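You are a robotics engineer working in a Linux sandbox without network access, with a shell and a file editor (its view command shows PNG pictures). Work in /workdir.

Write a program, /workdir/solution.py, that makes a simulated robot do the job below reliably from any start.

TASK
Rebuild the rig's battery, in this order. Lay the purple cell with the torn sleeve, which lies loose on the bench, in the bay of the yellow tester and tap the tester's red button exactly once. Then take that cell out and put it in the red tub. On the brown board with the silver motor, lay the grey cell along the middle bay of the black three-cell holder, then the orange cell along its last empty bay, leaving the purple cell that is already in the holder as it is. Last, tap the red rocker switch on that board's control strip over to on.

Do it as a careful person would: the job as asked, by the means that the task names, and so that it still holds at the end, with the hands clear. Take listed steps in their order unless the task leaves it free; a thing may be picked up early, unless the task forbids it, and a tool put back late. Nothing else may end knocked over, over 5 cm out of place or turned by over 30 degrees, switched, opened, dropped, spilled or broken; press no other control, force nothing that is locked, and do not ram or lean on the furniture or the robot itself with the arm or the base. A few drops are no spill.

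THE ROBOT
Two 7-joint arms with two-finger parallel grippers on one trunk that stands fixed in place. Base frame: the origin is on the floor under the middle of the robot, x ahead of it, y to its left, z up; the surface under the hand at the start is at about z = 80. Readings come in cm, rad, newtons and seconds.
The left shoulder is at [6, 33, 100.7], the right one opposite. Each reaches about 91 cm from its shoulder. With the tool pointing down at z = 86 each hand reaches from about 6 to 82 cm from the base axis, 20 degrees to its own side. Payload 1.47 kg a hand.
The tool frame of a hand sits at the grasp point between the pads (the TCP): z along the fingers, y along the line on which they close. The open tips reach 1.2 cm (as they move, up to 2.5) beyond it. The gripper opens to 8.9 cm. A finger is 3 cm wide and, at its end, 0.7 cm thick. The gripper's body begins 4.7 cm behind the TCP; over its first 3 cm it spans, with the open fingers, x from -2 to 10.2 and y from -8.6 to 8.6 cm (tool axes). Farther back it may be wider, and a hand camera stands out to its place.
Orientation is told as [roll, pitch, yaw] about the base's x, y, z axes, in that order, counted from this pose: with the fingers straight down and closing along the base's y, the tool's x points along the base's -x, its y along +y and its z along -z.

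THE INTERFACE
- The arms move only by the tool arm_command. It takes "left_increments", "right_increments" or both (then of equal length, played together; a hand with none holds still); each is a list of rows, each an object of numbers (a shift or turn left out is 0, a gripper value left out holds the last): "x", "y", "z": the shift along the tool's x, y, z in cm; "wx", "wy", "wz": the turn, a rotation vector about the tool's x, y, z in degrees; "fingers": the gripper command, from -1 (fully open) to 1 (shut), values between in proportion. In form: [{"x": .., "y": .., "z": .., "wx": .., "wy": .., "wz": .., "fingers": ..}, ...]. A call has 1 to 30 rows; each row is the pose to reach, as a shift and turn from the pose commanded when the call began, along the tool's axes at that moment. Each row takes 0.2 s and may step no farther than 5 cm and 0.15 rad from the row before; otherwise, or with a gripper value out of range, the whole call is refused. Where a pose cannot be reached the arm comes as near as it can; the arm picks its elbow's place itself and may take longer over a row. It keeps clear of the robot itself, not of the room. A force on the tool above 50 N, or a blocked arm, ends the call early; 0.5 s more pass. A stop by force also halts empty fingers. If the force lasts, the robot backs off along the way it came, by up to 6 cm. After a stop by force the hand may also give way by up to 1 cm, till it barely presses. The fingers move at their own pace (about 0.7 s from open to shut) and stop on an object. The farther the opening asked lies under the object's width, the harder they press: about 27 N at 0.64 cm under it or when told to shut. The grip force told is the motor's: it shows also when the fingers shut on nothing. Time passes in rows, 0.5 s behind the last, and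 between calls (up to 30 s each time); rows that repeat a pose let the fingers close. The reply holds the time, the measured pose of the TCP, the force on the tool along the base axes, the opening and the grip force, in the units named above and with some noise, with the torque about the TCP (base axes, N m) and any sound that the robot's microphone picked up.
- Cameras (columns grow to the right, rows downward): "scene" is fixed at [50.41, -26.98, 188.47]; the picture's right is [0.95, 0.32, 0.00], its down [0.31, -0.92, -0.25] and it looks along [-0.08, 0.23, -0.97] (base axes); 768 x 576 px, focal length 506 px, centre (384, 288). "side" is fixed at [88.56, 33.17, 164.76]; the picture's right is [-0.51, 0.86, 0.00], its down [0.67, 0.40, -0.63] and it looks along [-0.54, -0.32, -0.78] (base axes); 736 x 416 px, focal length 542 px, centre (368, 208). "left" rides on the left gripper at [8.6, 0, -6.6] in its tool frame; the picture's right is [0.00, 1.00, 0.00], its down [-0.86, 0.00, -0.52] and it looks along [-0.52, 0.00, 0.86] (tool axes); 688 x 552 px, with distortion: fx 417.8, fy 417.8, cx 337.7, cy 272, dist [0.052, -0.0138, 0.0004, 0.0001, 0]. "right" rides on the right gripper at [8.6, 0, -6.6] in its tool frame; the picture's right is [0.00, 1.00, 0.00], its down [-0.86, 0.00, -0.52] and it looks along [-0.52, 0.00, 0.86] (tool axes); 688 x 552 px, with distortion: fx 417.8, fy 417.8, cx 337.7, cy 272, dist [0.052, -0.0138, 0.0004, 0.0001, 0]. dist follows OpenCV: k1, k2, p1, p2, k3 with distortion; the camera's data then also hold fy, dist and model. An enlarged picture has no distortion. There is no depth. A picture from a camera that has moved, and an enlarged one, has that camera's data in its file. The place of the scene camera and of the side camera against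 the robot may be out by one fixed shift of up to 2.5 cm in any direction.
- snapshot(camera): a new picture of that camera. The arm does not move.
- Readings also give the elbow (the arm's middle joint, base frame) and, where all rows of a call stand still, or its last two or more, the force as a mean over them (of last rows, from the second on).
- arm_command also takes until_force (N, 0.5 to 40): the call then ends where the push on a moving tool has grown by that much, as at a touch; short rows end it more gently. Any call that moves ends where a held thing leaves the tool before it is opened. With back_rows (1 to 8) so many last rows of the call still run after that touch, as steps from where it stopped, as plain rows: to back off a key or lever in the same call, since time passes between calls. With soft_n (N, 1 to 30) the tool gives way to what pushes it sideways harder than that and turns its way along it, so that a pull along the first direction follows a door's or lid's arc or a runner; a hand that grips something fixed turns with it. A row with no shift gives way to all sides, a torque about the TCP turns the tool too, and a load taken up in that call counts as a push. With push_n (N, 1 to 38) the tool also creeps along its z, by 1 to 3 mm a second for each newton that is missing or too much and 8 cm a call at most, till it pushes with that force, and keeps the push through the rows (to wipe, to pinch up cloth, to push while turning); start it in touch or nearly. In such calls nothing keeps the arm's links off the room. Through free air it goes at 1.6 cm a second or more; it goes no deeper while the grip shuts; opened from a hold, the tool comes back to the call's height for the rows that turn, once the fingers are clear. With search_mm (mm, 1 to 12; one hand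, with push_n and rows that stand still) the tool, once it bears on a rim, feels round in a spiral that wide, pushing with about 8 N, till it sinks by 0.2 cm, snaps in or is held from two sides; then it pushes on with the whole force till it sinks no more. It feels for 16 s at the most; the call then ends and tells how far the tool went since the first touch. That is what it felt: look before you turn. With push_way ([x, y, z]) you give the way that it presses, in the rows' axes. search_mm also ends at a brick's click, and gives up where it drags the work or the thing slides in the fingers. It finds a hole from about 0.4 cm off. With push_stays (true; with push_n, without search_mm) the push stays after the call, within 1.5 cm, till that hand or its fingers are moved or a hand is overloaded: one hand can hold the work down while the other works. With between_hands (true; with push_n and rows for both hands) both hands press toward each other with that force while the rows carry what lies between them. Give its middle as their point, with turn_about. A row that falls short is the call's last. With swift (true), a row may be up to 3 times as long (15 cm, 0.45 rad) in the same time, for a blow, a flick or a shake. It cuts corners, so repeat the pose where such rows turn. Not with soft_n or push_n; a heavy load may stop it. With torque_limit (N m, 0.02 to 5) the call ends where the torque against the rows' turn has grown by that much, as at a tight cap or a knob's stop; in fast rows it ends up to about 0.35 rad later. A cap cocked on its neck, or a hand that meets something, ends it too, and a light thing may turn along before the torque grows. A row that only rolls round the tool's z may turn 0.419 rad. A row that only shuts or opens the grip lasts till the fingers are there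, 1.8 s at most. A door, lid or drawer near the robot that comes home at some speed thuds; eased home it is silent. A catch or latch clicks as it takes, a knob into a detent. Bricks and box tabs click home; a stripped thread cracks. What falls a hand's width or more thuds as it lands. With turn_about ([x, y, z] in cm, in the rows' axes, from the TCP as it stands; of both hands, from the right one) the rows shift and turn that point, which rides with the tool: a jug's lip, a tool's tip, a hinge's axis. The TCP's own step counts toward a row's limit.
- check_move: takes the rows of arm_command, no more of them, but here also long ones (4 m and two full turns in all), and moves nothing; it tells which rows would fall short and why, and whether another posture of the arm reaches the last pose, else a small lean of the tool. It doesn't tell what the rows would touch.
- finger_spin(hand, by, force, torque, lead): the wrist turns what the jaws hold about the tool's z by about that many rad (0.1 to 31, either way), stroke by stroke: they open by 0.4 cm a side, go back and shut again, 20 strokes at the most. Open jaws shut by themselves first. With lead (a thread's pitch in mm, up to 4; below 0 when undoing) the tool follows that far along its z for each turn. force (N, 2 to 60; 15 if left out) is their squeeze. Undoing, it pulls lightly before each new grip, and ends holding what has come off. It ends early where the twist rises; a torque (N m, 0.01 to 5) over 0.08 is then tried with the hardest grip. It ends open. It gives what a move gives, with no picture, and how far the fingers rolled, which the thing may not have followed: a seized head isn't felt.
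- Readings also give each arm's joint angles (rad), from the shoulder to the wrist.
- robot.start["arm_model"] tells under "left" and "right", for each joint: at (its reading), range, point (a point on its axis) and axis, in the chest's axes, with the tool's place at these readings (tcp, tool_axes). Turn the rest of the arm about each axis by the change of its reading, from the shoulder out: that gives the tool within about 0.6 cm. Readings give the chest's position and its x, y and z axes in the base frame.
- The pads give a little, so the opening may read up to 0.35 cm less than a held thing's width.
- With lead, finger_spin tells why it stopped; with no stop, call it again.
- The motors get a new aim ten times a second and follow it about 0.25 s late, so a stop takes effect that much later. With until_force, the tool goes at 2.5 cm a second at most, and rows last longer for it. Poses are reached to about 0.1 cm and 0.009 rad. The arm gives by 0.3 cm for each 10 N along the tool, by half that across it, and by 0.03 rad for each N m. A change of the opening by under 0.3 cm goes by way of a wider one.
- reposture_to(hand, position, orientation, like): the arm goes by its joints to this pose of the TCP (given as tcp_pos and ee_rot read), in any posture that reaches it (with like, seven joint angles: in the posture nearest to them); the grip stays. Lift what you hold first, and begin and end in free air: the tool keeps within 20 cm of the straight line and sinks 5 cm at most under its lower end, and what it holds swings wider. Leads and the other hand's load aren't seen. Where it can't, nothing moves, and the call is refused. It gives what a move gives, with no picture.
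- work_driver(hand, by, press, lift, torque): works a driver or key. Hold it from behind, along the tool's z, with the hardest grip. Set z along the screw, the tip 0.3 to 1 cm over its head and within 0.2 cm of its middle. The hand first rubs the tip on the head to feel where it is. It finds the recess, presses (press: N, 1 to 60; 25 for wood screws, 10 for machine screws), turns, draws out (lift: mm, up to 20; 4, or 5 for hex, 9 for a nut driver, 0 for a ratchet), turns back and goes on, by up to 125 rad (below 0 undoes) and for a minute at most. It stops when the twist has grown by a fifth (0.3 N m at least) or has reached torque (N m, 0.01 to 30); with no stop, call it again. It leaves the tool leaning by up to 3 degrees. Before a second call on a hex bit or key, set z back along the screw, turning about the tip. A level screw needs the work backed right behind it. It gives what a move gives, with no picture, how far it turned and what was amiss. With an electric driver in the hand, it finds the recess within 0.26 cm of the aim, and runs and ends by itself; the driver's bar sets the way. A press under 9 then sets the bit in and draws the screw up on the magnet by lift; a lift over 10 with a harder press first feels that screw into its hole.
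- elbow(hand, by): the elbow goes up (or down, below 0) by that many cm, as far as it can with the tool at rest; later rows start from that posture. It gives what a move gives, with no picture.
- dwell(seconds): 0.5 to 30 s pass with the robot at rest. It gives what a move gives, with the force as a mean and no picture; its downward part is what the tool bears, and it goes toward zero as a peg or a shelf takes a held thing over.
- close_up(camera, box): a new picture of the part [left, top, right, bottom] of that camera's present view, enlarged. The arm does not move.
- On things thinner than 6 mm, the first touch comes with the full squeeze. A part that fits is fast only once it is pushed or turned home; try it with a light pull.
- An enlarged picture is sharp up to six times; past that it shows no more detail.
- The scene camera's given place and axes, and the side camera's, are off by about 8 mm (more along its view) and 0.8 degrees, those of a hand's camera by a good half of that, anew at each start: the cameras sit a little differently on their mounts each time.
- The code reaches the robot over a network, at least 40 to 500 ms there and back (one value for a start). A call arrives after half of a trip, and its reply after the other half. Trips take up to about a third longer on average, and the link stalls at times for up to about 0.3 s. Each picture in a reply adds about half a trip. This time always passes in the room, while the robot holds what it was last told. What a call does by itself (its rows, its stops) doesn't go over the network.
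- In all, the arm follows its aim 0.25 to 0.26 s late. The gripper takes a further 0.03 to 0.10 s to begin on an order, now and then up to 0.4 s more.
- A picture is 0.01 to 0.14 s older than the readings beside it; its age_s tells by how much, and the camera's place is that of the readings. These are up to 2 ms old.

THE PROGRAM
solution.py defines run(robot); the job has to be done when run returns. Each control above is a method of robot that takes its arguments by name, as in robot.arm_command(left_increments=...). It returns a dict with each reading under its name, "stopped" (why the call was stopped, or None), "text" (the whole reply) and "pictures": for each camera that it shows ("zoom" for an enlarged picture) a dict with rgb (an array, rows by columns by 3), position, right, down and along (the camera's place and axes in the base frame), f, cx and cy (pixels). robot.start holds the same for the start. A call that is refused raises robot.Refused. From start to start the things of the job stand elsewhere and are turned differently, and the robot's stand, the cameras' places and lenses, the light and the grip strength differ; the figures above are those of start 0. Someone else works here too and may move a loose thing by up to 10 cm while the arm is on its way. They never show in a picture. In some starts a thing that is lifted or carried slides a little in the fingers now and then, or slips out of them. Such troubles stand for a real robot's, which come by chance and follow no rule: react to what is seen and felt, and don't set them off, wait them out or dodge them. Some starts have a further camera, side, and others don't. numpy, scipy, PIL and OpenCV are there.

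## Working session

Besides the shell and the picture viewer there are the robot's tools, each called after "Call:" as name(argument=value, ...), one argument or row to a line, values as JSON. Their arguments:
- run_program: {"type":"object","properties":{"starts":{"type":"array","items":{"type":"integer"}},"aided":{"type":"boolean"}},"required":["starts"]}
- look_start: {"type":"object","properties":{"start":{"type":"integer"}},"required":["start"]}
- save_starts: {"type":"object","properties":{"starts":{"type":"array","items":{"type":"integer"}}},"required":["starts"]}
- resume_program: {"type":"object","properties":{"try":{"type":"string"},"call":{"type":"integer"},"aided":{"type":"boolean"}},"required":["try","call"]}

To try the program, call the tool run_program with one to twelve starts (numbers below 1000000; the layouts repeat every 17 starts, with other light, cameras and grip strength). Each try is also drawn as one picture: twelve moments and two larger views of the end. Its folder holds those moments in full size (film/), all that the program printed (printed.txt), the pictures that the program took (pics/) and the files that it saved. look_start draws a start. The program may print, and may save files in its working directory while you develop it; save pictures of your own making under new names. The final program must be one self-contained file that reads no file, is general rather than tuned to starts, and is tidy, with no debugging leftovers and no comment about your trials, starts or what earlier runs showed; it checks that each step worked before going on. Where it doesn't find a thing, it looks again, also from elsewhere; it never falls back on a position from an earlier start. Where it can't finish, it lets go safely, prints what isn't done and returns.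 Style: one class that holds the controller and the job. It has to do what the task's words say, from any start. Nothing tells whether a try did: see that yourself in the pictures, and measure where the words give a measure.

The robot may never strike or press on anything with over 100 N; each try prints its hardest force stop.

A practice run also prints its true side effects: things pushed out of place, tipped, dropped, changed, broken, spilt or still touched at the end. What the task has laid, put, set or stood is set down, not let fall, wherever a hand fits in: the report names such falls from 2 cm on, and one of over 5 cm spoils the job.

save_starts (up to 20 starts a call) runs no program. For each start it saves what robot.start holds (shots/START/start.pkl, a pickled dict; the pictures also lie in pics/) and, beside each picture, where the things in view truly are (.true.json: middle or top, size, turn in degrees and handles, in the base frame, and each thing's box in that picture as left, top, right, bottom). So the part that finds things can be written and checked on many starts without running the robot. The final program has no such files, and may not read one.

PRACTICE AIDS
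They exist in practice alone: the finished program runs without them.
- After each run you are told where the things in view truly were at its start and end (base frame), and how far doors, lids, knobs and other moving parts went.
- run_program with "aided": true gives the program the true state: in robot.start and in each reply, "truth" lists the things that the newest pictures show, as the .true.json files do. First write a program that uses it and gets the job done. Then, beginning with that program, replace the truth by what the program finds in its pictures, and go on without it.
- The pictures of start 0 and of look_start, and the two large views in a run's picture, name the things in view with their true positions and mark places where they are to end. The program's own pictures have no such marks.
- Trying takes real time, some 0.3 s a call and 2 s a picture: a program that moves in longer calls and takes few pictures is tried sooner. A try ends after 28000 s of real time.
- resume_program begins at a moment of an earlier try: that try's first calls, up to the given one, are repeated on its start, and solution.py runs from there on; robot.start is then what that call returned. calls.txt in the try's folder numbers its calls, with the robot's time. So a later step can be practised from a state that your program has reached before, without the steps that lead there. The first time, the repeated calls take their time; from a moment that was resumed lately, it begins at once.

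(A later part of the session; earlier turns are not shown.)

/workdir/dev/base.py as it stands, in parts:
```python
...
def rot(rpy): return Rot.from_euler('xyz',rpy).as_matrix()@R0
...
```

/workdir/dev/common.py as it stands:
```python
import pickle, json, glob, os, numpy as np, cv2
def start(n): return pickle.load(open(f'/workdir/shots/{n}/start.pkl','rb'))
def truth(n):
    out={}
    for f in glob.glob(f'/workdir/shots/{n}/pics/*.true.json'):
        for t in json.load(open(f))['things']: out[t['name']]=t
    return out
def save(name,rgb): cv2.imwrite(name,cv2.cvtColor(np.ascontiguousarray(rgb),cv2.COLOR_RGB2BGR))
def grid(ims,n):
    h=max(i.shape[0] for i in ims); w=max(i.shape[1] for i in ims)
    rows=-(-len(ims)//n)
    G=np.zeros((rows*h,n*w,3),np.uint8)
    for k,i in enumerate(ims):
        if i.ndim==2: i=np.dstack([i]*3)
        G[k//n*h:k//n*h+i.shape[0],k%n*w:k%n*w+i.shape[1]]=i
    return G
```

Call:
run_program(
  starts=[8],
  aided=true,
)

```text
start 8: the program ran to its end; ended at 70 s after 63 calls; force stops 0; side effects: none; picture: runs/005_start8/film.png
truly, at the start (base frame, cm): lithium cell with the torn sleeve middle [42.9, 4.8, 80.9], turned -56.0 degrees; tester bay top [43.0, -11.8, 81.3], turned -90.0 degrees; test button middle [39.1, -14.9, 82.3], slid to -0.0 (shut 0.0, open 0.2); spent cell tub middle [32.7, -49.0, 82.0], turned -5.0 degrees; grey lithium cell middle [27.9, -11.8, 80.9], turned 8.0 degrees; centre holder bay top [64.6, 2.2, 80.4], turned -88.0 degrees; orange lithium cell middle [26.9, 12.2, 80.9], turned -109.0 degrees; front holder bay top [62.6, 2.6, 80.4], turned -88.0 degrees; load switch middle [53.8, 25.0, 82.4], turned to -12.0 degrees (shut -12.0, open 12.0); tester bay spring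 middle [43.0, -15.2, 82.2], slid to -0.16 (shut -0.2, open 0.1); cell tester middle [40.4, -12.0, 81.5], turned -90.0 degrees; fibreboard mounting pad middle [54.0, -21.5, 80.3], turned -98.0 degrees; speed dial middle [53.8, 15.5, 82.9], turned to 0.0 degrees (shut 0.0, open 240.0); fan test button middle [53.8, 9.8, 82.5], slid to -0.0 (shut 0.0, open 0.2); charge switch middle [53.8, 20.5, 82.4], turned to -12.0 degrees (shut -12.0, open 12.0); red motor wire middle [60.7, 9.3, 83.8]
truly, at the end (base frame, cm): lithium cell with the torn sleeve middle [42.9, 4.8, 80.9], turned -56.0 degrees; tester bay top [43.0, -11.8, 81.3], turned -90.0 degrees; test button middle [39.1, -14.9, 82.3], slid to -0.0 (shut 0.0, open 0.2); spent cell tub middle [32.7, -49.0, 82.0], turned -5.0 degrees; grey lithium cell middle [27.9, -11.8, 80.9], turned 8.0 degrees; centre holder bay top [64.6, 2.2, 80.4], turned -88.0 degrees; orange lithium cell middle [26.9, 12.2, 80.9], turned -109.0 degrees; front holder bay top [62.6, 2.6, 80.4], turned -88.0 degrees; load switch middle [53.8, 25.0, 82.4], turned to -12.0 degrees (shut -12.0, open 12.0); charge switch middle [53.8, 20.5, 82.4], turned to -12.0 degrees (shut -12.0, open 12.0); speed dial middle [53.8, 15.5, 82.9], turned to 0.0 degrees (shut 0.0, open 240.0); battery board middle [59.0, 13.5, 82.2], turned -90.0 degrees; fan test button middle [53.8, 9.8, 82.5], slid to -0.0 (shut 0.0, open 0.2); red motor wire middle [60.7, 9.3, 83.8]; black battery wire middle [62.6, 9.7, 83.1]; motor shaft middle [66.9, 12.9, 82.3], turned to 0.0 degrees (shut 0.0, open 360.0)
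truly, parts that move: test button slides from 0 (shut) to 2 (open) mm: -0 at the start, -0 to -0 on the way, -0 at the end; load switch turns from -12 (shut) to 12 (open) degrees: -12 at the start, -12 to -12 on the way, -12 at the end; tester bay spring slides from -2 (shut) to 1 (open) mm: -1.6 at the start, -1.6 to -1.6 on the way, -1.6 at the end; speed dial turns from 0 (shut) to 240 (open) degrees: 0 at the start, 0 to 0 on the way, 0 at the end; fan test button slides from 0 (shut) to 2 (open) mm: -0 at the start, -0 to -0 on the way, -0 at the end; charge switch turns from -12 (shut) to 12 (open) degrees: -12 at the start, -12 to -12 on the way, -12 at the end; front holder bay spring slides from -2 (shut) to 1 (open) mm: -1.6 at the start, -1.6 to -1.6 on the way, -1.6 at the end; back holder bay spring slides from -2 (shut) to 1 (open) mm: -0.1 at the start, -0.1 to -0.1 on the way, -0.1 at the end
92.45] -> [41.04, -13.52, 92.45] [0.002, 0.004, 1.571] [ 0.51 -0.18 -0.    2.36 -0.    0.96  2.08] [0.508, -0.175, 0.0, 2.358, -0.002, 0.962, 2.079] 3.0 None
post r [41.   -8.05 91.9 ] -> [40.99, -8.04, 91.88] [-0.003, 0.525, 1.571] [ 0.81  0.21 -0.    1.93 -0.36  1.41  2.51] [0.792, 0.208, 0.017, 1.934, -0.363, 1.407, 2.517] 1.7 None
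post r [61.86  2.2  93.56] -> [61.9, 2.17, 93.51] [0.0, 0.004, 0.002] [ 0.56  0.72  0.    1.1  -0.    1.32 -2.58] [0.522, 0.73, 0.066, 1.089, -0.044, 1.326, -2.56] 6.8 None
it found no way there; nothing moved
post r [57.87  2.2  91.89] -> [57.84, 2.14, 91.88] [-0.004, -0.351, 0.0] [ 0.65  0.38 -0.    1.77 -0.32  0.73 -2.28] [0.668, 0.384, -0.019, 1.775, -0.311, 0.726, -2.285] 1.9 None
post r [63.75  3.67 91.85] -> [63.7, 3.72, 91.88] [0.002, 0.002, -1.046] [ 0.57  0.86 -0.    0.9  -0.    1.37 -1.53] [0.574, 0.86, -0.016, 0.915, 0.014, 1.365, -1.534] 2.3 None
post r [64.6   3.9  91.85] -> [64.59, 3.92, 91.81] [0.002, 0.0, -1.571] [ 0.56  0.93  0.    0.79 -0.    1.42 -1.01] [0.565, 0.929, -0.007, 0.796, 0.005, 1.415, -1.011] 1.9 None
post r [64.6   0.5  91.85] -> [64.6, 0.56, 91.86] [0.0, 0.0, 1.572] [ 0.52  0.81 -0.    1.   -0.    1.33  2.09] [0.538, 0.808, -0.031, 1.002, 0.023, 1.332, 2.079] 4.5 None
post r [ 30. -50. 105.] -> [29.98, -50.02, 105.03] [0.003, 0.002, -0.523] [-0.67 -0.64  0.04  2.36  0.02  1.41  3.02] [-0.675, -0.637, 0.04, 2.363, 0.028, 1.417, 3.018] 3.0 None
post l [51.06 21.   94.56] -> [51.09, 20.97, 94.61] [0.003, 0.003, 0.002] [ 0.26  0.01  0.    2.09 -0.    1.04 -2.88] [0.216, 0.014, 0.045, 2.086, -0.003, 1.045, -2.875] 7.4 None
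post l [57.55 21.   92.3 ] -> [57.58, 21.02, 92.33] [0.002, 0.52, -0.002] [ 0.18  0.72  0.    1.12  0.09  1.81 -2.96] [0.155, 0.721, 0.049, 1.124, 0.066, 1.808, -2.946] 2.2 None
post l [47.07 21.   92.89] -> [47.04, 21.01, 92.91] [-0.004, -0.353, 0.0] [ 0.31 -0.29 -0.    2.57 -0.21  0.54 -2.67] [0.33, -0.295, -0.017, 2.578, -0.216, 0.531, -2.662] 2.7 None
post l [53.8  19.3  92.85] -> [53.78, 19.28, 92.84] [-0.002, -0.003, 1.574] [ 0.28  0.13 -0.    2.   -0.    1.01 -1.29] [0.246, 0.129, 0.037, 2.0, -0.01, 1.012, -1.279] 2.6 None
post l [53.8  24.75 92.3 ] -> [53.81, 24.71, 92.3] [-0.003, 0.52, 1.569] [-0.04  0.12  0.    2.09  0.61  1.05 -1.95] [0.0, 0.115, -0.038, 2.091, 0.616, 1.047, -1.957] 1.9 None
post l [53.8  22.7  92.85] -> [53.77, 22.7, 92.85] [-0.002, 0.002, -1.571] [ 0.21  0.1   0.    2.03 -0.    1.01  1.78] [0.314, 0.103, -0.105, 2.032, 0.012, 1.009, 1.775] 5.3 None
```

```bash
cd /workdir/dev; cat > sfm.py <<'E'
from common import *
from scipy.spatial.transform import Rotation as Rot
from scipy.optimize import least_squares
import itertools,time
def axes(pic):
    U,_,V=np.linalg.svd(np.c_[pic['right'],pic['down'],pic['along']]); return U@V
def pose(pic,m):
    A=axes(pic); return pic['position']+A@m[:3], A@Rot.from_rotvec(m[3:6]).as_matrix()
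def K(pic): return np.array([[pic['f'],0,pic['cx']],[0,pic.get('fy',pic['f']),pic['cy']],[0,0,1]])
OFF=0.0
def norm(pic,uv):
    n=cv2.undistortPoints((np.array(uv,float)+OFF).reshape(-1,1,2),K(pic),np.array(pic.get('dist',np.zeros(5)))).reshape(-1,2)
    return np.c_[n,np.ones(len(n))]
def project(pic,m,P):
    c,A=pose(pic,m); Q=(np.atleast_2d(P)-c)@A
    return cv2.projectPoints(Q.reshape(-1,1,3),np.zeros(3),np.zeros(3),K(pic),np.array(pic.get('dist',np.zeros(5))))[0].reshape(-1,2)-OFF
def feats(pic):
    g=cv2.cvtColor(pic['rgb'],cv2.COLOR_RGB2GRAY)
    k,d=cv2.SIFT_create(contrastThreshold=0.015,enable_precise_upscale=True).detectAndCompute(g,None)
    return norm(pic,[p.pt for p in k]),d
def epi(pa,pb,a,b,m):
    ca,A=pose(pa,m); cb,B=pose(pb,m); t=cb-ca; t/=np.linalg.norm(t)
    ra=a@A.T; rb=b@B.T
    la=np.cross(t,rb)@A; lb=np.cross(t,ra)@B
    return 418*np.sum(la*a,1)/np.sqrt((la[:,:2]**2).sum(1)+(lb[:,:2]**2).sum(1))
def tri(pa,pb,a,b,m):
    ca,A=pose(pa,m); cb,B=pose(pb,m); ra=a@A.T; rb=b@B.T; n=np.cross(ra,rb)
    s=np.sum(np.cross(cb-ca,rb)*n,1)/np.sum(n*n,1)
    return ca+ra*s[:,None]
def matches(pics):
    F=[feats(p) for p in pics]; M={}
    for i,j in itertools.combinations(range(len(pics)),2):
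        mm=[a for a,b in cv2.BFMatcher().knnMatch(F[i][1],F[j][1],k=2) if a.distance<0.8*b.distance]
        if not mm: continue
        a=F[i][0][[x.queryIdx for x in mm]]; b=F[j][0][[x.trainIdx for x in mm]]
        z=tri(pics[i],pics[j],a,b,np.zeros(6))[:,2]
        ok=(np.abs(epi(pics[i],pics[j],a,b,np.zeros(6)))<40)&(z>76)&(z<88)
        if ok.sum()>=5: M[i,j]=(a[ok],b[ok])
    return M
def calib(pics,M,sel=None):
    M={k:v for k,v in M.items() if sel is None or (k[0] in sel and k[1] in sel)}
    res=lambda m:np.concatenate([epi(pics[i],pics[j],a,b,m) for (i,j),(a,b) in M.items()]+[m/np.array([.5]*3+[.008]*3)*.3])
    m=np.zeros(6)
    for s in (8,2,.5): 
        r=least_squares(res,m,loss='cauchy',f_scale=s,x_scale=[1]*3+[.03]*3); m=r.x
    e=np.abs(r.fun); sd=np.sqrt(np.diag(np.linalg.inv(r.jac.T@r.jac)))*.4
    print(sel,np.round(m[:3],3),np.round(np.degrees(m[3:]),3),'n',(e<1).sum(),len(e),'med',np.round(np.median(e[e<2]),2),'sd',np.round(sd[:3],3),np.round(np.degrees(sd[3:]),3))
    return m
if __name__=='__main__':
    L={l['tag']:l for l in pickle.load(open('../runs/005_start8/log.pkl','rb'))}
    tags=[t for t in L if t[0] in 'th' and t[-1]!='z']; pics=[L[t]['pic'] for t in tags]; print(tags)
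    t=time.time(); M=matches(pics); print(time.time()-t,{k:len(v[0]) for k,v in M.items()})
    mr=calib(pics,M)
    for sel in (range(9),range(9,14),[0,1,3,5],[0,1,3,7],[0,3,5,7],[3,4,7,8],[9,10,12,13],[9,10,12],[9,12,13]): calib(pics,M,list(sel))
    tags=[t for t in L if t[0] in 's' and t[-1]!='z']; pics=[L[t]['pic'] for t in tags]; M=matches(pics);print({k:len(v[0]) for k,v in M.items()})
    ml=calib(pics,M)
    for sel in ([0,1,3],[0,2,3,5],[0,3,5],[0,3,4]): calib(pics,M,sel)
    np.save('m8.npy',[mr,ml])
E
python3 sfm.py; python3 -c "
from common import *
r=lambda t:cv2.imread(f'../runs/005_start8/x_{t}.png')[...,::-1]
save('v.png',grid([r(t) for t in ['t1z','t2z','t5z','t6z']],2))
"
```

```text
['t0', 't1', 't2', 't3', 't4', 't5', 't6', 't7', 't8', 'h0', 'h1', 'h2', 'h3', 'h4']
1.5789680480957031 {(0, 1): 51, (0, 2): 61, (0, 3): 29, (0, 4): 38, (0, 5): 11, (0, 6): 6, (0, 7): 37, (0, 8): 42, (0, 10): 9, (1, 2): 33, (1, 3): 29, (1, 4): 56, (1, 5): 16, (1, 6): 6, (1, 7): 35, (1, 8): 60, (2, 3): 21, (2, 4): 25, (2, 5): 9, (2, 6): 6, (2, 7): 18, (2, 8): 29, (2, 9): 12, (2, 10): 15, (2, 11): 9, (2, 12): 10, (2, 13): 7, (3, 4): 59, (3, 5): 13, (3, 6): 5, (3, 7): 24, (3, 8): 31, (4, 5): 13, (4, 6): 8, (4, 7): 35, (4, 8): 82, (4, 9): 7, (4, 10): 7, (4, 11): 7, (4, 13): 16, (5, 6): 16, (5, 7): 19, (5, 8): 14, (6, 7): 9, (6, 8): 8, (7, 8): 48, (7, 12): 14, (8, 12): 9, (9, 10): 146, (9, 11): 112, (9, 12): 61, (9, 13): 58, (10, 11): 67, (10, 12): 45, (10, 13): 38, (11, 12): 175, (11, 13): 49, (12, 13): 46}
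None [-0.326 -0.063  0.367] [-0.184  0.303 -0.031] n 1160 1927 med 0.42 sd [0.009 0.013 0.01 ] [0.036 0.024 0.015]
[0, 1, 2, 3, 4, 5, 6, 7, 8] [-0.35  -0.019 -1.212] [-0.079  0.318 -0.246] n 614 1008 med 0.37 sd [0.013 0.026 0.193] [0.067 0.034 0.077]
[9, 10, 11, 12, 13] [-0.527 -0.138  1.064] [-0.233  0.895 -0.981] n 518 803 med 0.34 sd [0.041 0.023 0.097] [0.053 0.116 0.144]
[0, 1, 3, 5] [-0.087 -0.138 -0.374] [-0.568 -0.368  1.403] n 96 155 med 0.12 sd [0.057 0.079 0.27 ] [0.215 0.152 0.352]
[0, 1, 3, 7] [-0.305 -0.124 -0.001] [-0.46   0.177 -0.094] n 137 211 med 0.22 sd [0.051 0.042 0.257] [0.119 0.141 0.265]
[0, 3, 5, 7] [-0.631  0.026 -0.   ] [-0.301  1.099 -1.138] n 69 139 med 0.22 sd [0.127 0.361 0.569] [0.129 0.348 0.564]
[3, 4, 7, 8] [ -0.121 -26.124 -93.318] [-0.339 -0.552  0.171] n 139 285 med 0.32 sd [9.5000e-02 2.3520e+01 1.0149e+02] [0.226 0.011 0.271]
[9, 10, 12, 13] [-0.527 -0.089  0.759] [-0.147  0.859 -0.969] n 255 400 med 0.38 sd [0.047 0.048 0.148] [0.108 0.131 0.156]
[9, 10, 12] [-0.697 -0.407  0.152] [-0.872  1.337 -1.18 ] n 169 258 med 0.3 sd [0.069 0.096 0.368] [0.215 0.18  0.201]
[9, 12, 13] [-0.343  0.234  0.173] [-0.068  0.365 -0.669] n 121 171 med 0.24 sd [0.11  0.39  0.593] [0.098 0.309 0.441]
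{(0, 1): 102, (0, 2): 160, (0, 3): 65, (0, 4): 67, (0, 5): 63, (1, 2): 31, (1, 3): 111, (1, 5): 107, (2, 3): 29, (2, 4): 31, (2, 5): 25, (3, 4): 114, (3, 5): 58, (4, 5): 87}
None [-0.404  0.275 -1.424] [-0.21  -0.062  0.14 ] n 811 1056 med 0.26 sd [0.012 0.014 0.113] [0.031 0.029 0.046]
[0, 1, 3] [-0.341  0.267 -1.047] [-0.231 -0.229  0.434] n 234 284 med 0.16 sd [0.032 0.022 0.175] [0.049 0.072 0.1  ]
[0, 2, 3, 5] [-0.509  0.313 -1.251] [-0.185  0.216 -0.219] n 291 406 med 0.27 sd [0.026 0.037 0.217] [0.058 0.065 0.084]
[0, 3, 5] [-0.424 -0.563  0.313] [-0.205  0.012  0.054] n 134 192 med 0.13 sd [0.071 0.432 0.688] [0.06  0.193 0.317]
[0, 3, 4] [-0.385  0.172 -0.885] [-0.294 -0.115  0.272] n 191 252 med 0.17 sd [0.025 0.035 0.208] [0.08  0.054 0.073]
```

View /workdir/dev/v.png

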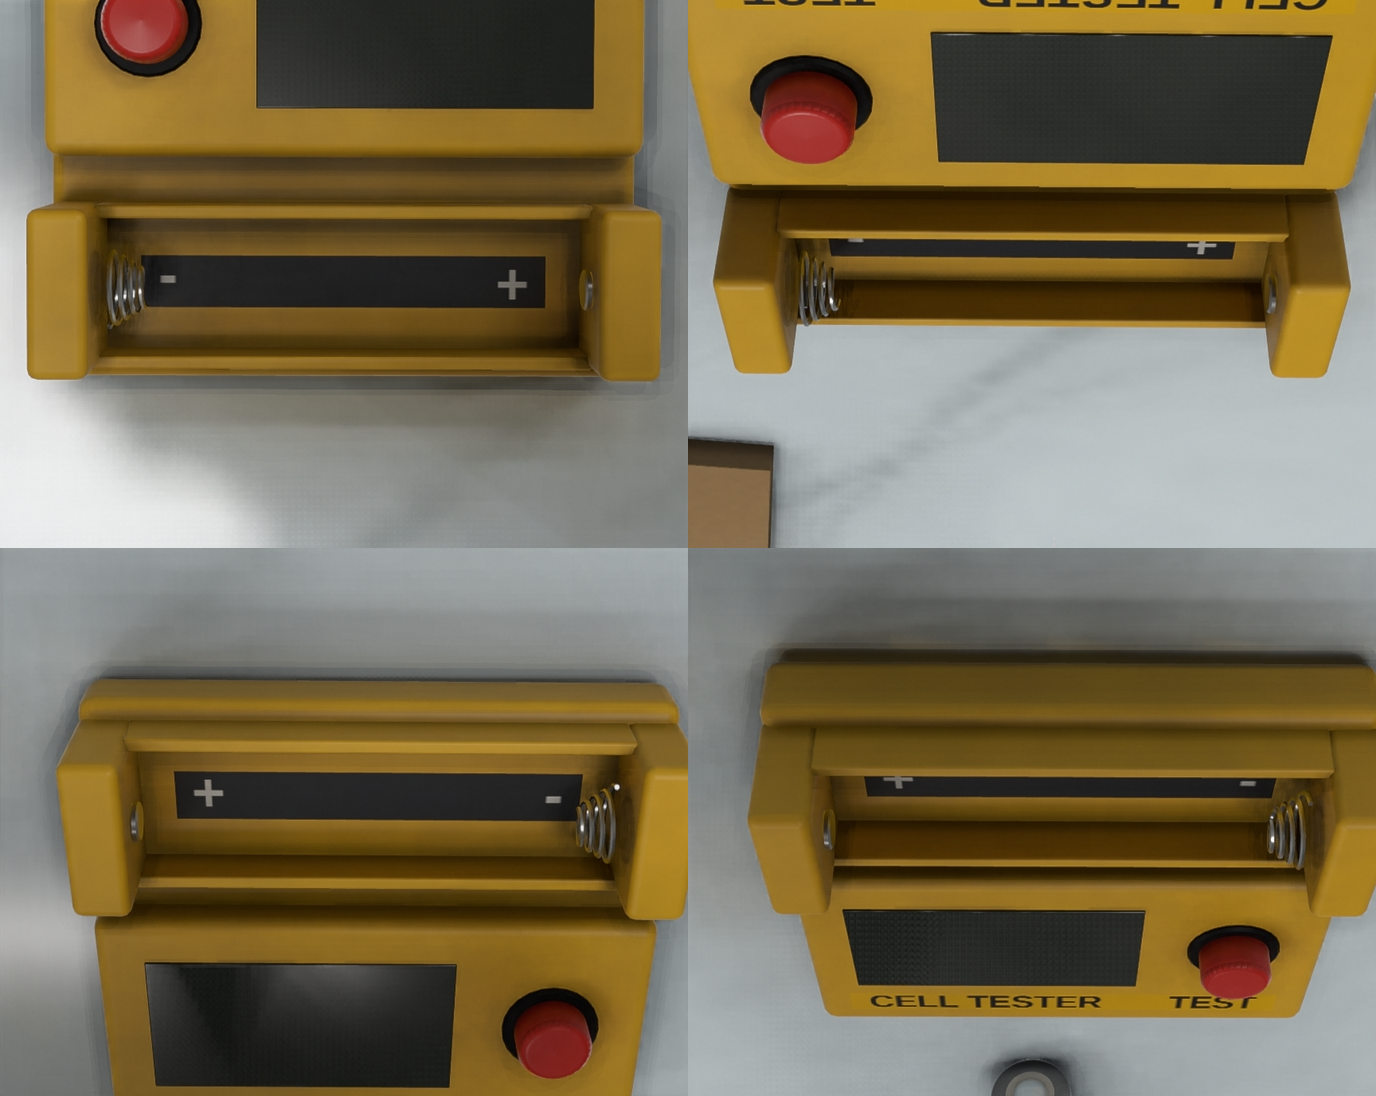

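```bash
cd /workdir/dev; cat > ef.py <<'E'
from sfm import *
import sfm
from scipy import ndimage as ndi
L={l['tag']:l for l in pickle.load(open('../runs/005_start8/log.pkl','rb'))}
def proj(pic,m,P,off=0.5):
    c,A=pose(pic,m); Q=(np.atleast_2d(P)-c)@A; n=Q[:,:2]/Q[:,2:]
    if 'dist' in pic:
        k1,k2,p1,p2,k3=pic['dist']; r=(n**2).sum(1,keepdims=True); x,y=n[:,:1],n[:,1:]
        n=n*(1+k1*r+k2*r*r)+np.c_[2*p1*x*y+p2*(r+2*x*x),p1*(r+2*y*y)+2*p2*x*y]
    return n*pic['f']*(1+(m[6] if len(m)>6 else 0))+[pic['cx']-off,pic['cy']-off]
def ortho(pic,m,x0,x1,y0,y1,z,res):
    X,Y=np.meshgrid(np.arange(x0,x1,res),np.arange(y0,y1,res),indexing='ij')
    uv=proj(pic,m,np.c_[X.ravel(),Y.ravel(),np.full(X.size,z)]).reshape(*X.shape,2).astype(np.float32)
    return cv2.remap(pic['rgb'],uv[...,0],uv[...,1],cv2.INTER_LINEAR)
def rect(x0,x1,y0,y1,z,n=12):
    t=np.linspace(.08,.92,n); o=np.ones(n)
    P=np.r_[np.c_[x0*o,y0+(y1-y0)*t],np.c_[x1*o,y0+(y1-y0)*t],np.c_[x0+(x1-x0)*t,y0*o],np.c_[x0+(x1-x0)*t,y1*o]]
    T=np.repeat([[0,1,0],[0,-1,0],[-1,0,0],[1,0,0]],n,0)
    return np.c_[P,np.full(4*n,z)],T
def search(ch,uv,N,reach):
    s=np.arange(-reach,reach+.01,.5); Q=uv[:,None]+s[None,:,None]*N[:,None]
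    pr=ndi.map_coordinates(ch,[Q[...,1],Q[...,0]],order=1,cval=np.nan)
    g=ndi.gaussian_filter1d(pr,1.5,axis=1,order=1,mode='nearest'); ok=np.isfinite(g).all(1); g=np.nan_to_num(g)
    k=np.clip(g.argmax(1),1,len(s)-2); i=np.arange(len(k)); a,b,c=g[i,k-1],g[i,k],g[i,k+1]
    d=s[k]+.5*np.clip((a-c)/(2*(a-2*b+c)-1e-9),-1,1)
    return uv+d[:,None]*N,ok&(b>2.0)
if __name__=='__main__':
    m=np.load('m8.npy')[0]
    for use in ('z','','both'):
        tags=[t for t in L if t[0]=='t' and (use=='both' or (t[-1]=='z')==(use=='z'))]; pics=[L[t]['pic'] for t in tags]
        chs=[p['rgb'].astype(np.float32)@np.float32([.5,.5,-1]) for p in pics]
        x=np.r_[m,38.0,40.3,-13.3,-8.4,82.0, 42.6,43.4,-14.9,-8.7,81.3,0.5,0]
        def model(x):
            a=rect(*x[6:11]);b=rect(*x[11:16]); return np.r_[a[0],b[0]],np.r_[a[1],b[1]]
        pj=lambda p,x,P:proj(p,np.r_[x[:6],x[17]],P,x[16])
        for reach in (.35,.2,.1,.05,.05):
            P,T=model(x); obs=[]
            for p,ch in zip(pics,chs):
                uv=pj(p,x,P); d=pj(p,x,P+.01*T)-uv; d/=np.linalg.norm(d,axis=1)[:,None]; N=np.c_[d[:,1],-d[:,0]]
                out=pj(p,x,P+.01*np.cross([0,0,1],T))-uv; N*=np.sign((N*out).sum(1))[:,None]
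                q,ok=search(ch,uv,N,max(2,round(reach*p['f']/20))); obs.append((q,N,ok))
            res=lambda x:np.concatenate([((pj(p,x,model(x)[0])-q)*N).sum(1)[ok] for p,(q,N,ok) in zip(pics,obs)]+[[(x[16]-.5)*.1,x[17]*1]])
            r=least_squares(res,x,loss='cauchy',f_scale=max(.4,reach*6),x_scale='jac'); x=r.x
        print(use,np.round(x[:3],3),np.round(np.degrees(x[3:6]),3),np.round(x[6:],3),len(r.fun),np.median(abs(r.fun)))
    np.save('m8r.npy',x[:6])
    ims=[]
    for t in ('t1','t4'):
        ims.append(ortho(L[t]['pic'],x[:6],35,46,-18,-6,82.0,.02))
    save('v.png',grid(ims,2))
E
python3 ef.py
```

```text
z [-0.197 -0.09  -0.12 ] [-0.237 -0.134 -0.127] [ 3.7827e+01  4.0416e+01 -1.3399e+01 -8.2430e+00  8.2031e+01  4.2763e+01
  4.3585e+01 -1.5242e+01 -8.8660e+00  8.1366e+01  9.2000e-01 -9.0000e-03] 662 0.2629310237152457
 [-0.153 -0.128 -0.498] [-0.492 -0.072 -0.215] [ 3.7807e+01  4.0407e+01 -1.3415e+01 -8.2150e+00  8.2018e+01  4.2776e+01
  4.3589e+01 -1.5276e+01 -8.8460e+00  8.1374e+01 -7.3800e-01 -1.0000e-03] 797 0.2036512005507246
both [-0.165 -0.12  -0.206] [-0.324 -0.197 -0.168] [ 3.7819e+01  4.0420e+01 -1.3404e+01 -8.2320e+00  8.2025e+01  4.2759e+01
  4.3576e+01 -1.5247e+01 -8.8650e+00  8.1393e+01  4.4200e-01 -7.0000e-03] 1535 0.2672166701574463
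```

View /workdir/dev/v.png

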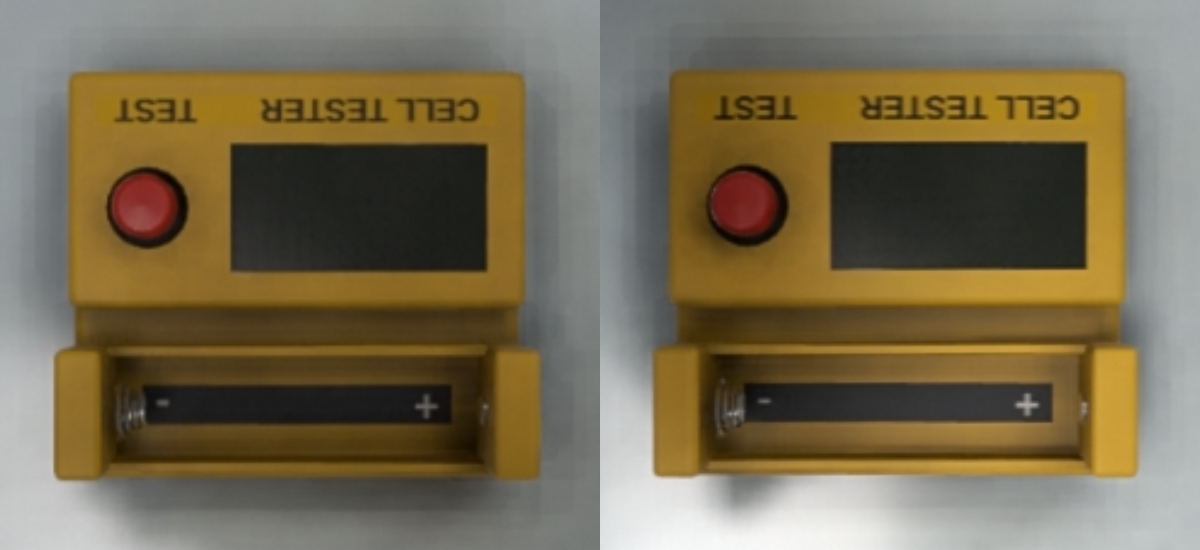

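```bash
cd /workdir/dev; cat > t2.py <<'E'
from ef import *
exec(open('base.py').read())
for h,tg in (('right','th'),('left','s')):
    A=[];b=[];RR=[]
    for t,l in L.items():
        if t[0] in tg and t[-1]!='z':
            S=l['state']; R=rot(S[h+'_ee_rot']); A.append(np.c_[np.eye(3),R]); b.append(l['pic']['position']-S[h+'_tcp_pos']); RR.append(R.T@axes(l['pic']))
    A=np.vstack(A); b=np.concatenate(b); x=np.linalg.lstsq(A,b,rcond=None)[0]
    print(h,np.round(x,3),np.round((A@x-b).reshape(-1,3),2).tolist())
    M=Rot.from_matrix(RR); print(np.round(M.mean().as_matrix(),4)); print(np.round(np.degrees((M*M.mean().inv()).as_rotvec()),2).tolist())
# hand-picked tester points
m=np.load('m8r.npy')
def tri2(*obs):
    A=np.zeros((3,3));b=np.zeros(3);rays=[]
    for t,u,v in obs:
        p=L[t]['pic']; c,R=pose(p,m); d=R@[(u-p['cx'])/p['f'],(v-p['cy'])/p['f'],1]; d/=np.linalg.norm(d); Pm=np.eye(3)-np.outer(d,d); A+=Pm;b+=Pm@c; rays.append((Pm,c))
    X=np.linalg.solve(A,b); return np.round(X,2),np.round(max(np.linalg.norm(Pm@(X-c)) for Pm,c in rays),2)
print('+block inner far top',tri2(('t1z',601,378),('t2z',1277-688,374),('t5z',124,767-548),('t6z',811-688,824-548)))
print('+block outer far top',tri2(('t1z',657,378),('t2z',1323-688,374),('t5z',62,767-548),('t6z',753-688,824-548)))
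print('-block inner far top',tri2(('t1z',87,378),('t2z',787-688,371),('t5z',649,769-548),('t6z',1341-688,826-548)))
print('+contact',tri2(('t1z',582,291),('t2z',1268-688,296),('t5z',142,822-548),('t6z',835-688,830-548)))
print('spring tip',tri2(('t1z',146,291),('t2z',839-688,295),('t5z',577,827-548),('t6z',1268-688,836-548)))
print('far wall top end',tri2(('t1z',595,366),('t5z',128,748-548),('t6z',815-688,774-548)))
print('button top',tri2(('t1z',142,22),('t2z',808-688,137),('t5z',555,1050-548),('t6z',1235-688,977-548)))
E
python3 t2.py;  python3 -c "
from common import *
r=lambda t:cv2.imread(f'../runs/005_start8/x_{t}.png')[...,::-1]
save('v.png',grid([r(t) for t in ['h0z','h1z','h3z','h4z']],2))
"
```

```text
right [ 1.090e-01 -7.400e-02  1.040e-01  8.652e+00  4.000e-03 -6.621e+00] [[0.02, 0.0, -0.01], [-0.02, -0.01, -0.03], [-0.02, 0.0, 0.02], [-0.02, 0.01, -0.0], [0.01, 0.01, -0.04], [-0.01, -0.02, -0.01], [0.03, 0.02, -0.01], [0.02, 0.01, 0.05], [-0.02, -0.0, -0.0], [-0.04, -0.02, -0.0], [0.03, -0.01, 0.02], [0.04, 0.01, 0.04], [-0.02, -0.0, -0.0], [-0.01, -0.01, -0.01]]
[[ 2.500e-03 -8.559e-01 -5.171e-01]
 [ 1.000e+00  2.100e-03  1.400e-03]
 [-1.000e-04 -5.171e-01  8.559e-01]]
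[[-0.08, -0.07, 0.01], [0.04, 0.03, -0.02], [-0.15, 0.08, 0.05], [-0.0, 0.05, -0.01], [0.17, -0.02, -0.05], [0.06, -0.08, 0.02], [0.04, 0.03, 0.05], [-0.02, -0.09, 0.01], [0.09, -0.05, 0.03], [-0.04, -0.03, 0.08], [-0.15, 0.09, 0.03], [-0.01, -0.0, -0.06], [0.06, 0.08, -0.08], [-0.01, -0.02, -0.04]]
left [ 0.047  0.045 -0.046  8.641 -0.01  -6.655] [[0.01, 0.05, 0.0], [0.04, 0.01, -0.04], [-0.01, -0.04, -0.01], [-0.03, 0.02, -0.01], [0.02, -0.06, 0.02], [-0.03, 0.01, 0.03]]
[[ 2.10e-03 -8.56e-01 -5.17e-01]
 [ 1.00e+00  1.40e-03  1.60e-03]
 [-7.00e-04 -5.17e-01  8.56e-01]]
[[-0.02, -0.02, -0.05], [0.02, 0.03, -0.0], [-0.19, 0.1, 0.02], [0.03, -0.1, 0.04], [0.11, -0.02, -0.02], [0.05, 0.01, 0.02]]
+block inner far top (array([44.31, -8.35, 83.03]), np.float64(0.12))
+block outer far top (array([44.31, -7.55, 83.04]), np.float64(0.07))
-block inner far top (array([ 44.36, -15.84,  83.04]), np.float64(0.06))
+contact (array([43.15, -8.5 , 82.35]), np.float64(0.06))
spring tip (array([ 43.16, -15.03,  82.41]), np.float64(0.05))
far wall top end (array([44.31, -8.34, 82.21]), np.float64(0.09))
button top (array([ 39.18, -15.03,  82.63]), np.float64(0.04))
```

View /workdir/dev/v.png

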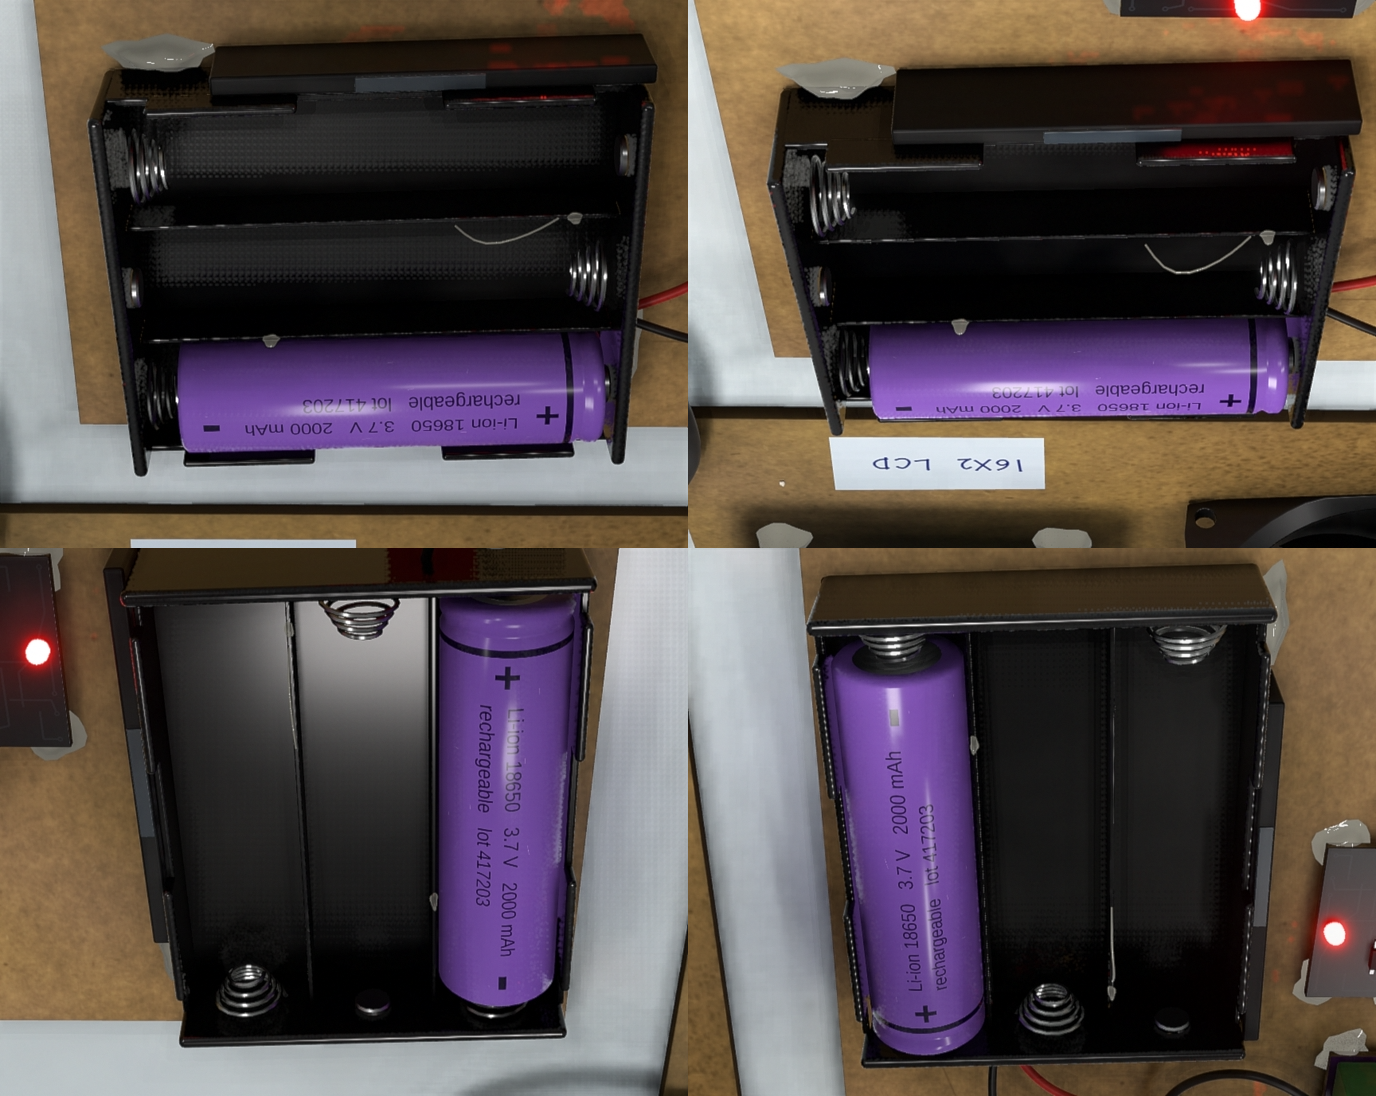

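```bash
cd /workdir/dev; cat > t3.py <<'E'
from ef import *
exec(open('base.py').read())
MR=np.array([[0,-.856,-.517],[1,0,0],[0,-.517,.856]]); MR/=np.linalg.norm(MR,axis=0); MT=np.array([8.65,0,-6.63])
def repose(l):
    S=l['state']; h=l['cam']; R=rot(S[h+'_ee_rot']); p=dict(l['pic']); A=R@MR
    p.update(position=S[h+'_tcp_pos']+R@MT,right=A[:,0],down=A[:,1],along=A[:,2]); return p
if __name__=='__main__':
  for mode in ('cam','tcp'):
    tags=[t for t in L if t[0]=='t']; pics=[L[t]['pic'] if mode=='cam' else repose(L[t]) for t in tags]
    chs=[p['rgb'].astype(np.float32)@np.float32([.5,.5,-1]) for p in pics]
    x=np.r_[np.zeros(6),37.8,40.4,-13.4,-8.2,82.0, 42.7,43.5,-15.2,-8.8,81.3,0.5,0]
    def model(x):
        a=rect(*x[6:11]);b=rect(*x[11:16]); return np.r_[a[0],b[0]],np.r_[a[1],b[1]]
    pj=lambda p,x,P:proj(p,x[:6],P)
    for reach in (.35,.2,.1,.05,.05):
        P,T=model(x); obs=[]
        for t,p,ch in zip(tags,pics,chs):
            uv=pj(p,x,P); d=pj(p,x,P+.01*T)-uv; d/=np.linalg.norm(d,axis=1)[:,None]; N=np.c_[d[:,1],-d[:,0]]
            out=pj(p,x,P+.01*np.cross([0,0,1],T))-uv; N*=np.sign((N*out).sum(1))[:,None]
            q,ok=search(ch,uv,N,max(2,round(reach*p['f']/20)))
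            if t[1] in '26': ok[48:]=False
            obs.append((q,N,ok))
        res=lambda x:np.concatenate([((pj(p,x,model(x)[0])-q)*N).sum(1)[ok] for p,(q,N,ok) in zip(pics,obs)]+[[(x[16]-.5)*.1,x[17]*1]])
        r=least_squares(res,x,loss='cauchy',f_scale=max(.4,reach*6),x_scale='jac'); x=r.x
    np.set_printoptions(suppress=True,linewidth=200)
    print(mode,np.round(x[:3],3),np.round(np.degrees(x[3:6]),3),np.round(x[6:],3),len(r.fun),np.median(abs(r.fun)),np.mean(np.minimum(abs(r.fun),2)))
    np.save(f'm8{mode}.npy',x[:6])
    m=x[:6]
    def tri2(*obs):
        A=np.zeros((3,3));b=np.zeros(3);rays=[]
        for t,u,v in obs:
            p=L[t]['pic'] if mode=='cam' else repose(L[t]); c,R=pose(p,m); d=R@[(u%688+.5-p['cx'])/p['f'],(v%548+.5-p['cy'])/p['f'],1]; d/=np.linalg.norm(d); Pm=np.eye(3)-np.outer(d,d); A+=Pm;b+=Pm@c; rays.append((Pm,c))
        X=np.linalg.solve(A,b); return np.round(X,2),float(np.round(max(np.linalg.norm(Pm@(X-c)) for Pm,c in rays),2))
    print('corner front -y',tri2(('h0z',93,122),('h1z',773,185),('h3z',183,1044),('h4z',1272,617)))
    print('corner back -y',tri2(('h0z',140,472),('h1z',837,431),('h3z',563,1034),('h4z',811,630)))
    print('corner front +y',tri2(('h0z',648,102),('h1z',1349,174),('h3z',127,599),('h4z',1241,1054)))
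    print('corner back +y',tri2(('h0z',618,460),('h1z',1297,425),('h3z',593,584),('h4z',866,1063)))
    print('blob div back',tri2(('h0z',271,340),('h1z',961,325),('h3z',434,900),('h4z',974,745)))
    print('blob div front',tri2(('h0z',574,217),('h1z',1268,237),('h3z',290,627),('h4z',1111,993)))
    print('plus mark',tri2(('h0z',547,415),('h1z',1228,402),('h3z',507,678),('h4z',926,1014)))
    print('front tab inner end -y',tri2(('h0z',294,110),('h1z',981,165),('h3z',168,885)))
    print('front tab inner end +y',tri2(('h0z',446,102),('h1z',1139,161),('h3z',153,768)))
    print('bms top corner',tri2(('h0z',213,91),('h1z',894,140),('h3z',166,942)))
    print('centre stud',tri2(('h0z',139,288),('h1z',829,286),('h3z',372,1000)))
    print('front stud',tri2(('h0z',619,156),('h1z',1316,188),('h4z',1172,1019)))
    print('centre spring tip',tri2(('h0z',570,276),('h1z',1258,279),('h4z',1050,996)))
    print('front spring tip',tri2(('h0z',168,165),('h1z',855,198),('h3z',249,977)))
E
python3 t3.py
```

```text
cam [-0.243 -0.133 -0.514] [-0.358  0.006 -0.156] [ 37.794  40.416 -13.416  -8.206  82.027  42.773  43.598 -15.271  -8.838  81.393   0.5     0.   ] 1431 0.260338373874156 0.5086565929793657
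corner front -y (array([61.66, -1.59, 82.2 ]), 0.03)
corner back -y (array([67.92, -1.35, 82.17]), 0.04)
corner front +y (array([61.36,  6.18, 82.17]), 0.05)
corner back +y (array([67.63,  6.42, 82.16]), 0.04)
blob div back (array([65.76,  0.8 , 81.48]), 0.04)
blob div front (array([63.53,  5.46, 81.47]), 0.04)
plus mark (array([66.55,  5.14, 82.42]), 0.03)
front tab inner end -y (array([61.61,  1.25, 81.82]), 0.05)
front tab inner end +y (array([61.5 ,  3.39, 81.84]), 0.03)
bms top corner (array([61.43,  0.04, 81.58]), 0.02)
centre stud (array([64.81, -1.23, 81.48]), 0.03)
front stud (array([62.45,  5.99, 81.5 ]), 0.02)
centre spring tip (array([64.52,  5.45, 81.54]), 0.03)
front spring tip (array([62.71, -0.67, 81.51]), 0.08)
tcp [-0.333 -0.201  0.885] [-0.592  0.349 -0.304] [ 37.936  40.363 -13.263  -8.41   81.94   42.559  43.328 -14.98   -8.985  81.303   0.5     0.   ] 1422 0.35646846121019493 0.6043695286355809
corner front -y (array([61.75, -1.32, 82.09]), 0.07)
corner back -y (array([67.58, -1.08, 82.1 ]), 0.06)
corner front +y (array([61.47,  5.95, 82.04]), 0.1)
corner back +y (array([67.3 ,  6.18, 82.08]), 0.08)
blob div back (array([65.57,  0.92, 81.44]), 0.08)
blob div front (array([63.49,  5.27, 81.41]), 0.09)
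plus mark (array([66.3 ,  4.98, 82.31]), 0.09)
front tab inner end -y (array([61.68,  1.33, 81.74]), 0.1)
front tab inner end +y (array([61.58,  3.33, 81.75]), 0.09)
bms top corner (array([61.52,  0.2 , 81.52]), 0.06)
centre stud (array([64.66, -0.97, 81.45]), 0.06)
front stud (array([62.48,  5.75, 81.45]), 0.05)
centre spring tip (array([64.41,  5.24, 81.5 ]), 0.06)
front spring tip (array([62.71, -0.46, 81.46]), 0.08)
```

```bash
cd /workdir/dev; cat > t4.py <<'E'
from ef import *
ims=[]
for n in range(17):
    s=start(n); T=truth(n)
    w={h:np.median(s['pictures'][h]['rgb'][:270].reshape(-1,3),0) for h in ('left','right')}
    print(n,w)
    P=np.array(T['grey lithium cell']['centre']); best=None
    for h in ('left','right'):
        uv=proj(s['pictures'][h],np.zeros(6),P)[0]; m=min(uv[0],688-uv[0],uv[1],552-uv[1])
        if best is None or m>best[0]: best=(m,h)
    if best[0]>20: ims.append(ortho(s['pictures'][best[1]],np.zeros(6),P[0]-6,P[0]+6,P[1]-6,P[1]+6,80.92,.05))
save('v.png',grid(ims,6))
for t,l in L.items():
    if t[-1]!='z': print(t,np.percentile(l['pic']['rgb'].reshape(-1,3),75,axis=0),end='; ')
E
python3 t4.py
```

```text
0 {'left': array([139., 153., 152.]), 'right': array([151., 159., 154.])}
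1 {'left': array([178., 196., 205.]), 'right': array([197., 218., 228.])}
2 {'left': array([132., 148., 152.]), 'right': array([134., 152., 161.])}
3 {'left': array([144., 157., 163.]), 'right': array([142., 155., 162.])}
4 {'left': array([170., 190., 197.]), 'right': array([160., 169., 172.])}
5 {'left': array([123., 138., 147.]), 'right': array([147., 152., 154.])}
6 {'left': array([154., 166., 170.]), 'right': array([138., 148., 153.])}
7 {'left': array([158., 173., 177.]), 'right': array([164., 180., 182.])}
8 {'left': array([199., 204., 204.]), 'right': array([166., 171., 173.])}
9 {'left': array([159., 169., 171.]), 'right': array([144., 155., 157.])}
10 {'left': array([159., 174., 179.]), 'right': array([148., 156., 156.])}
11 {'left': array([166., 180., 187.]), 'right': array([161., 170., 181.])}
12 {'left': array([154., 164., 165.]), 'right': array([135., 153., 162.])}
13 {'left': array([168., 178., 187.]), 'right': array([168., 178., 184.])}
14 {'left': array([154., 169., 178.]), 'right': array([192., 207., 216.])}
15 {'left': array([160., 170., 171.]), 'right': array([181., 188., 190.])}
16 {'left': array([193., 207., 209.]), 'right': array([200., 211., 212.])}
t0 [158. 163. 164.]; t1 [159. 166. 167.]; t2 [174. 180. 182.]; t3 [175. 183. 184.]; t4 [194. 201. 203.]; t5 [166. 173. 175.]; t6 [150. 155. 157.]; t7 [172. 178. 180.]; t8 [175. 179. 181.]; h0 [143. 148. 150.]; h1 [139. 140. 140.]; h2 [142. 147. 150.]; h3 [136. 138. 142.]; h4 [149. 157. 160.]; s0 [189. 193. 193.]; s1 [221. 226. 226.]; s2 [184. 189. 188.]; s3 [187. 191. 191.]; s4 [174. 178. 178.]; s5 [186. 190. 190.]; 
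```

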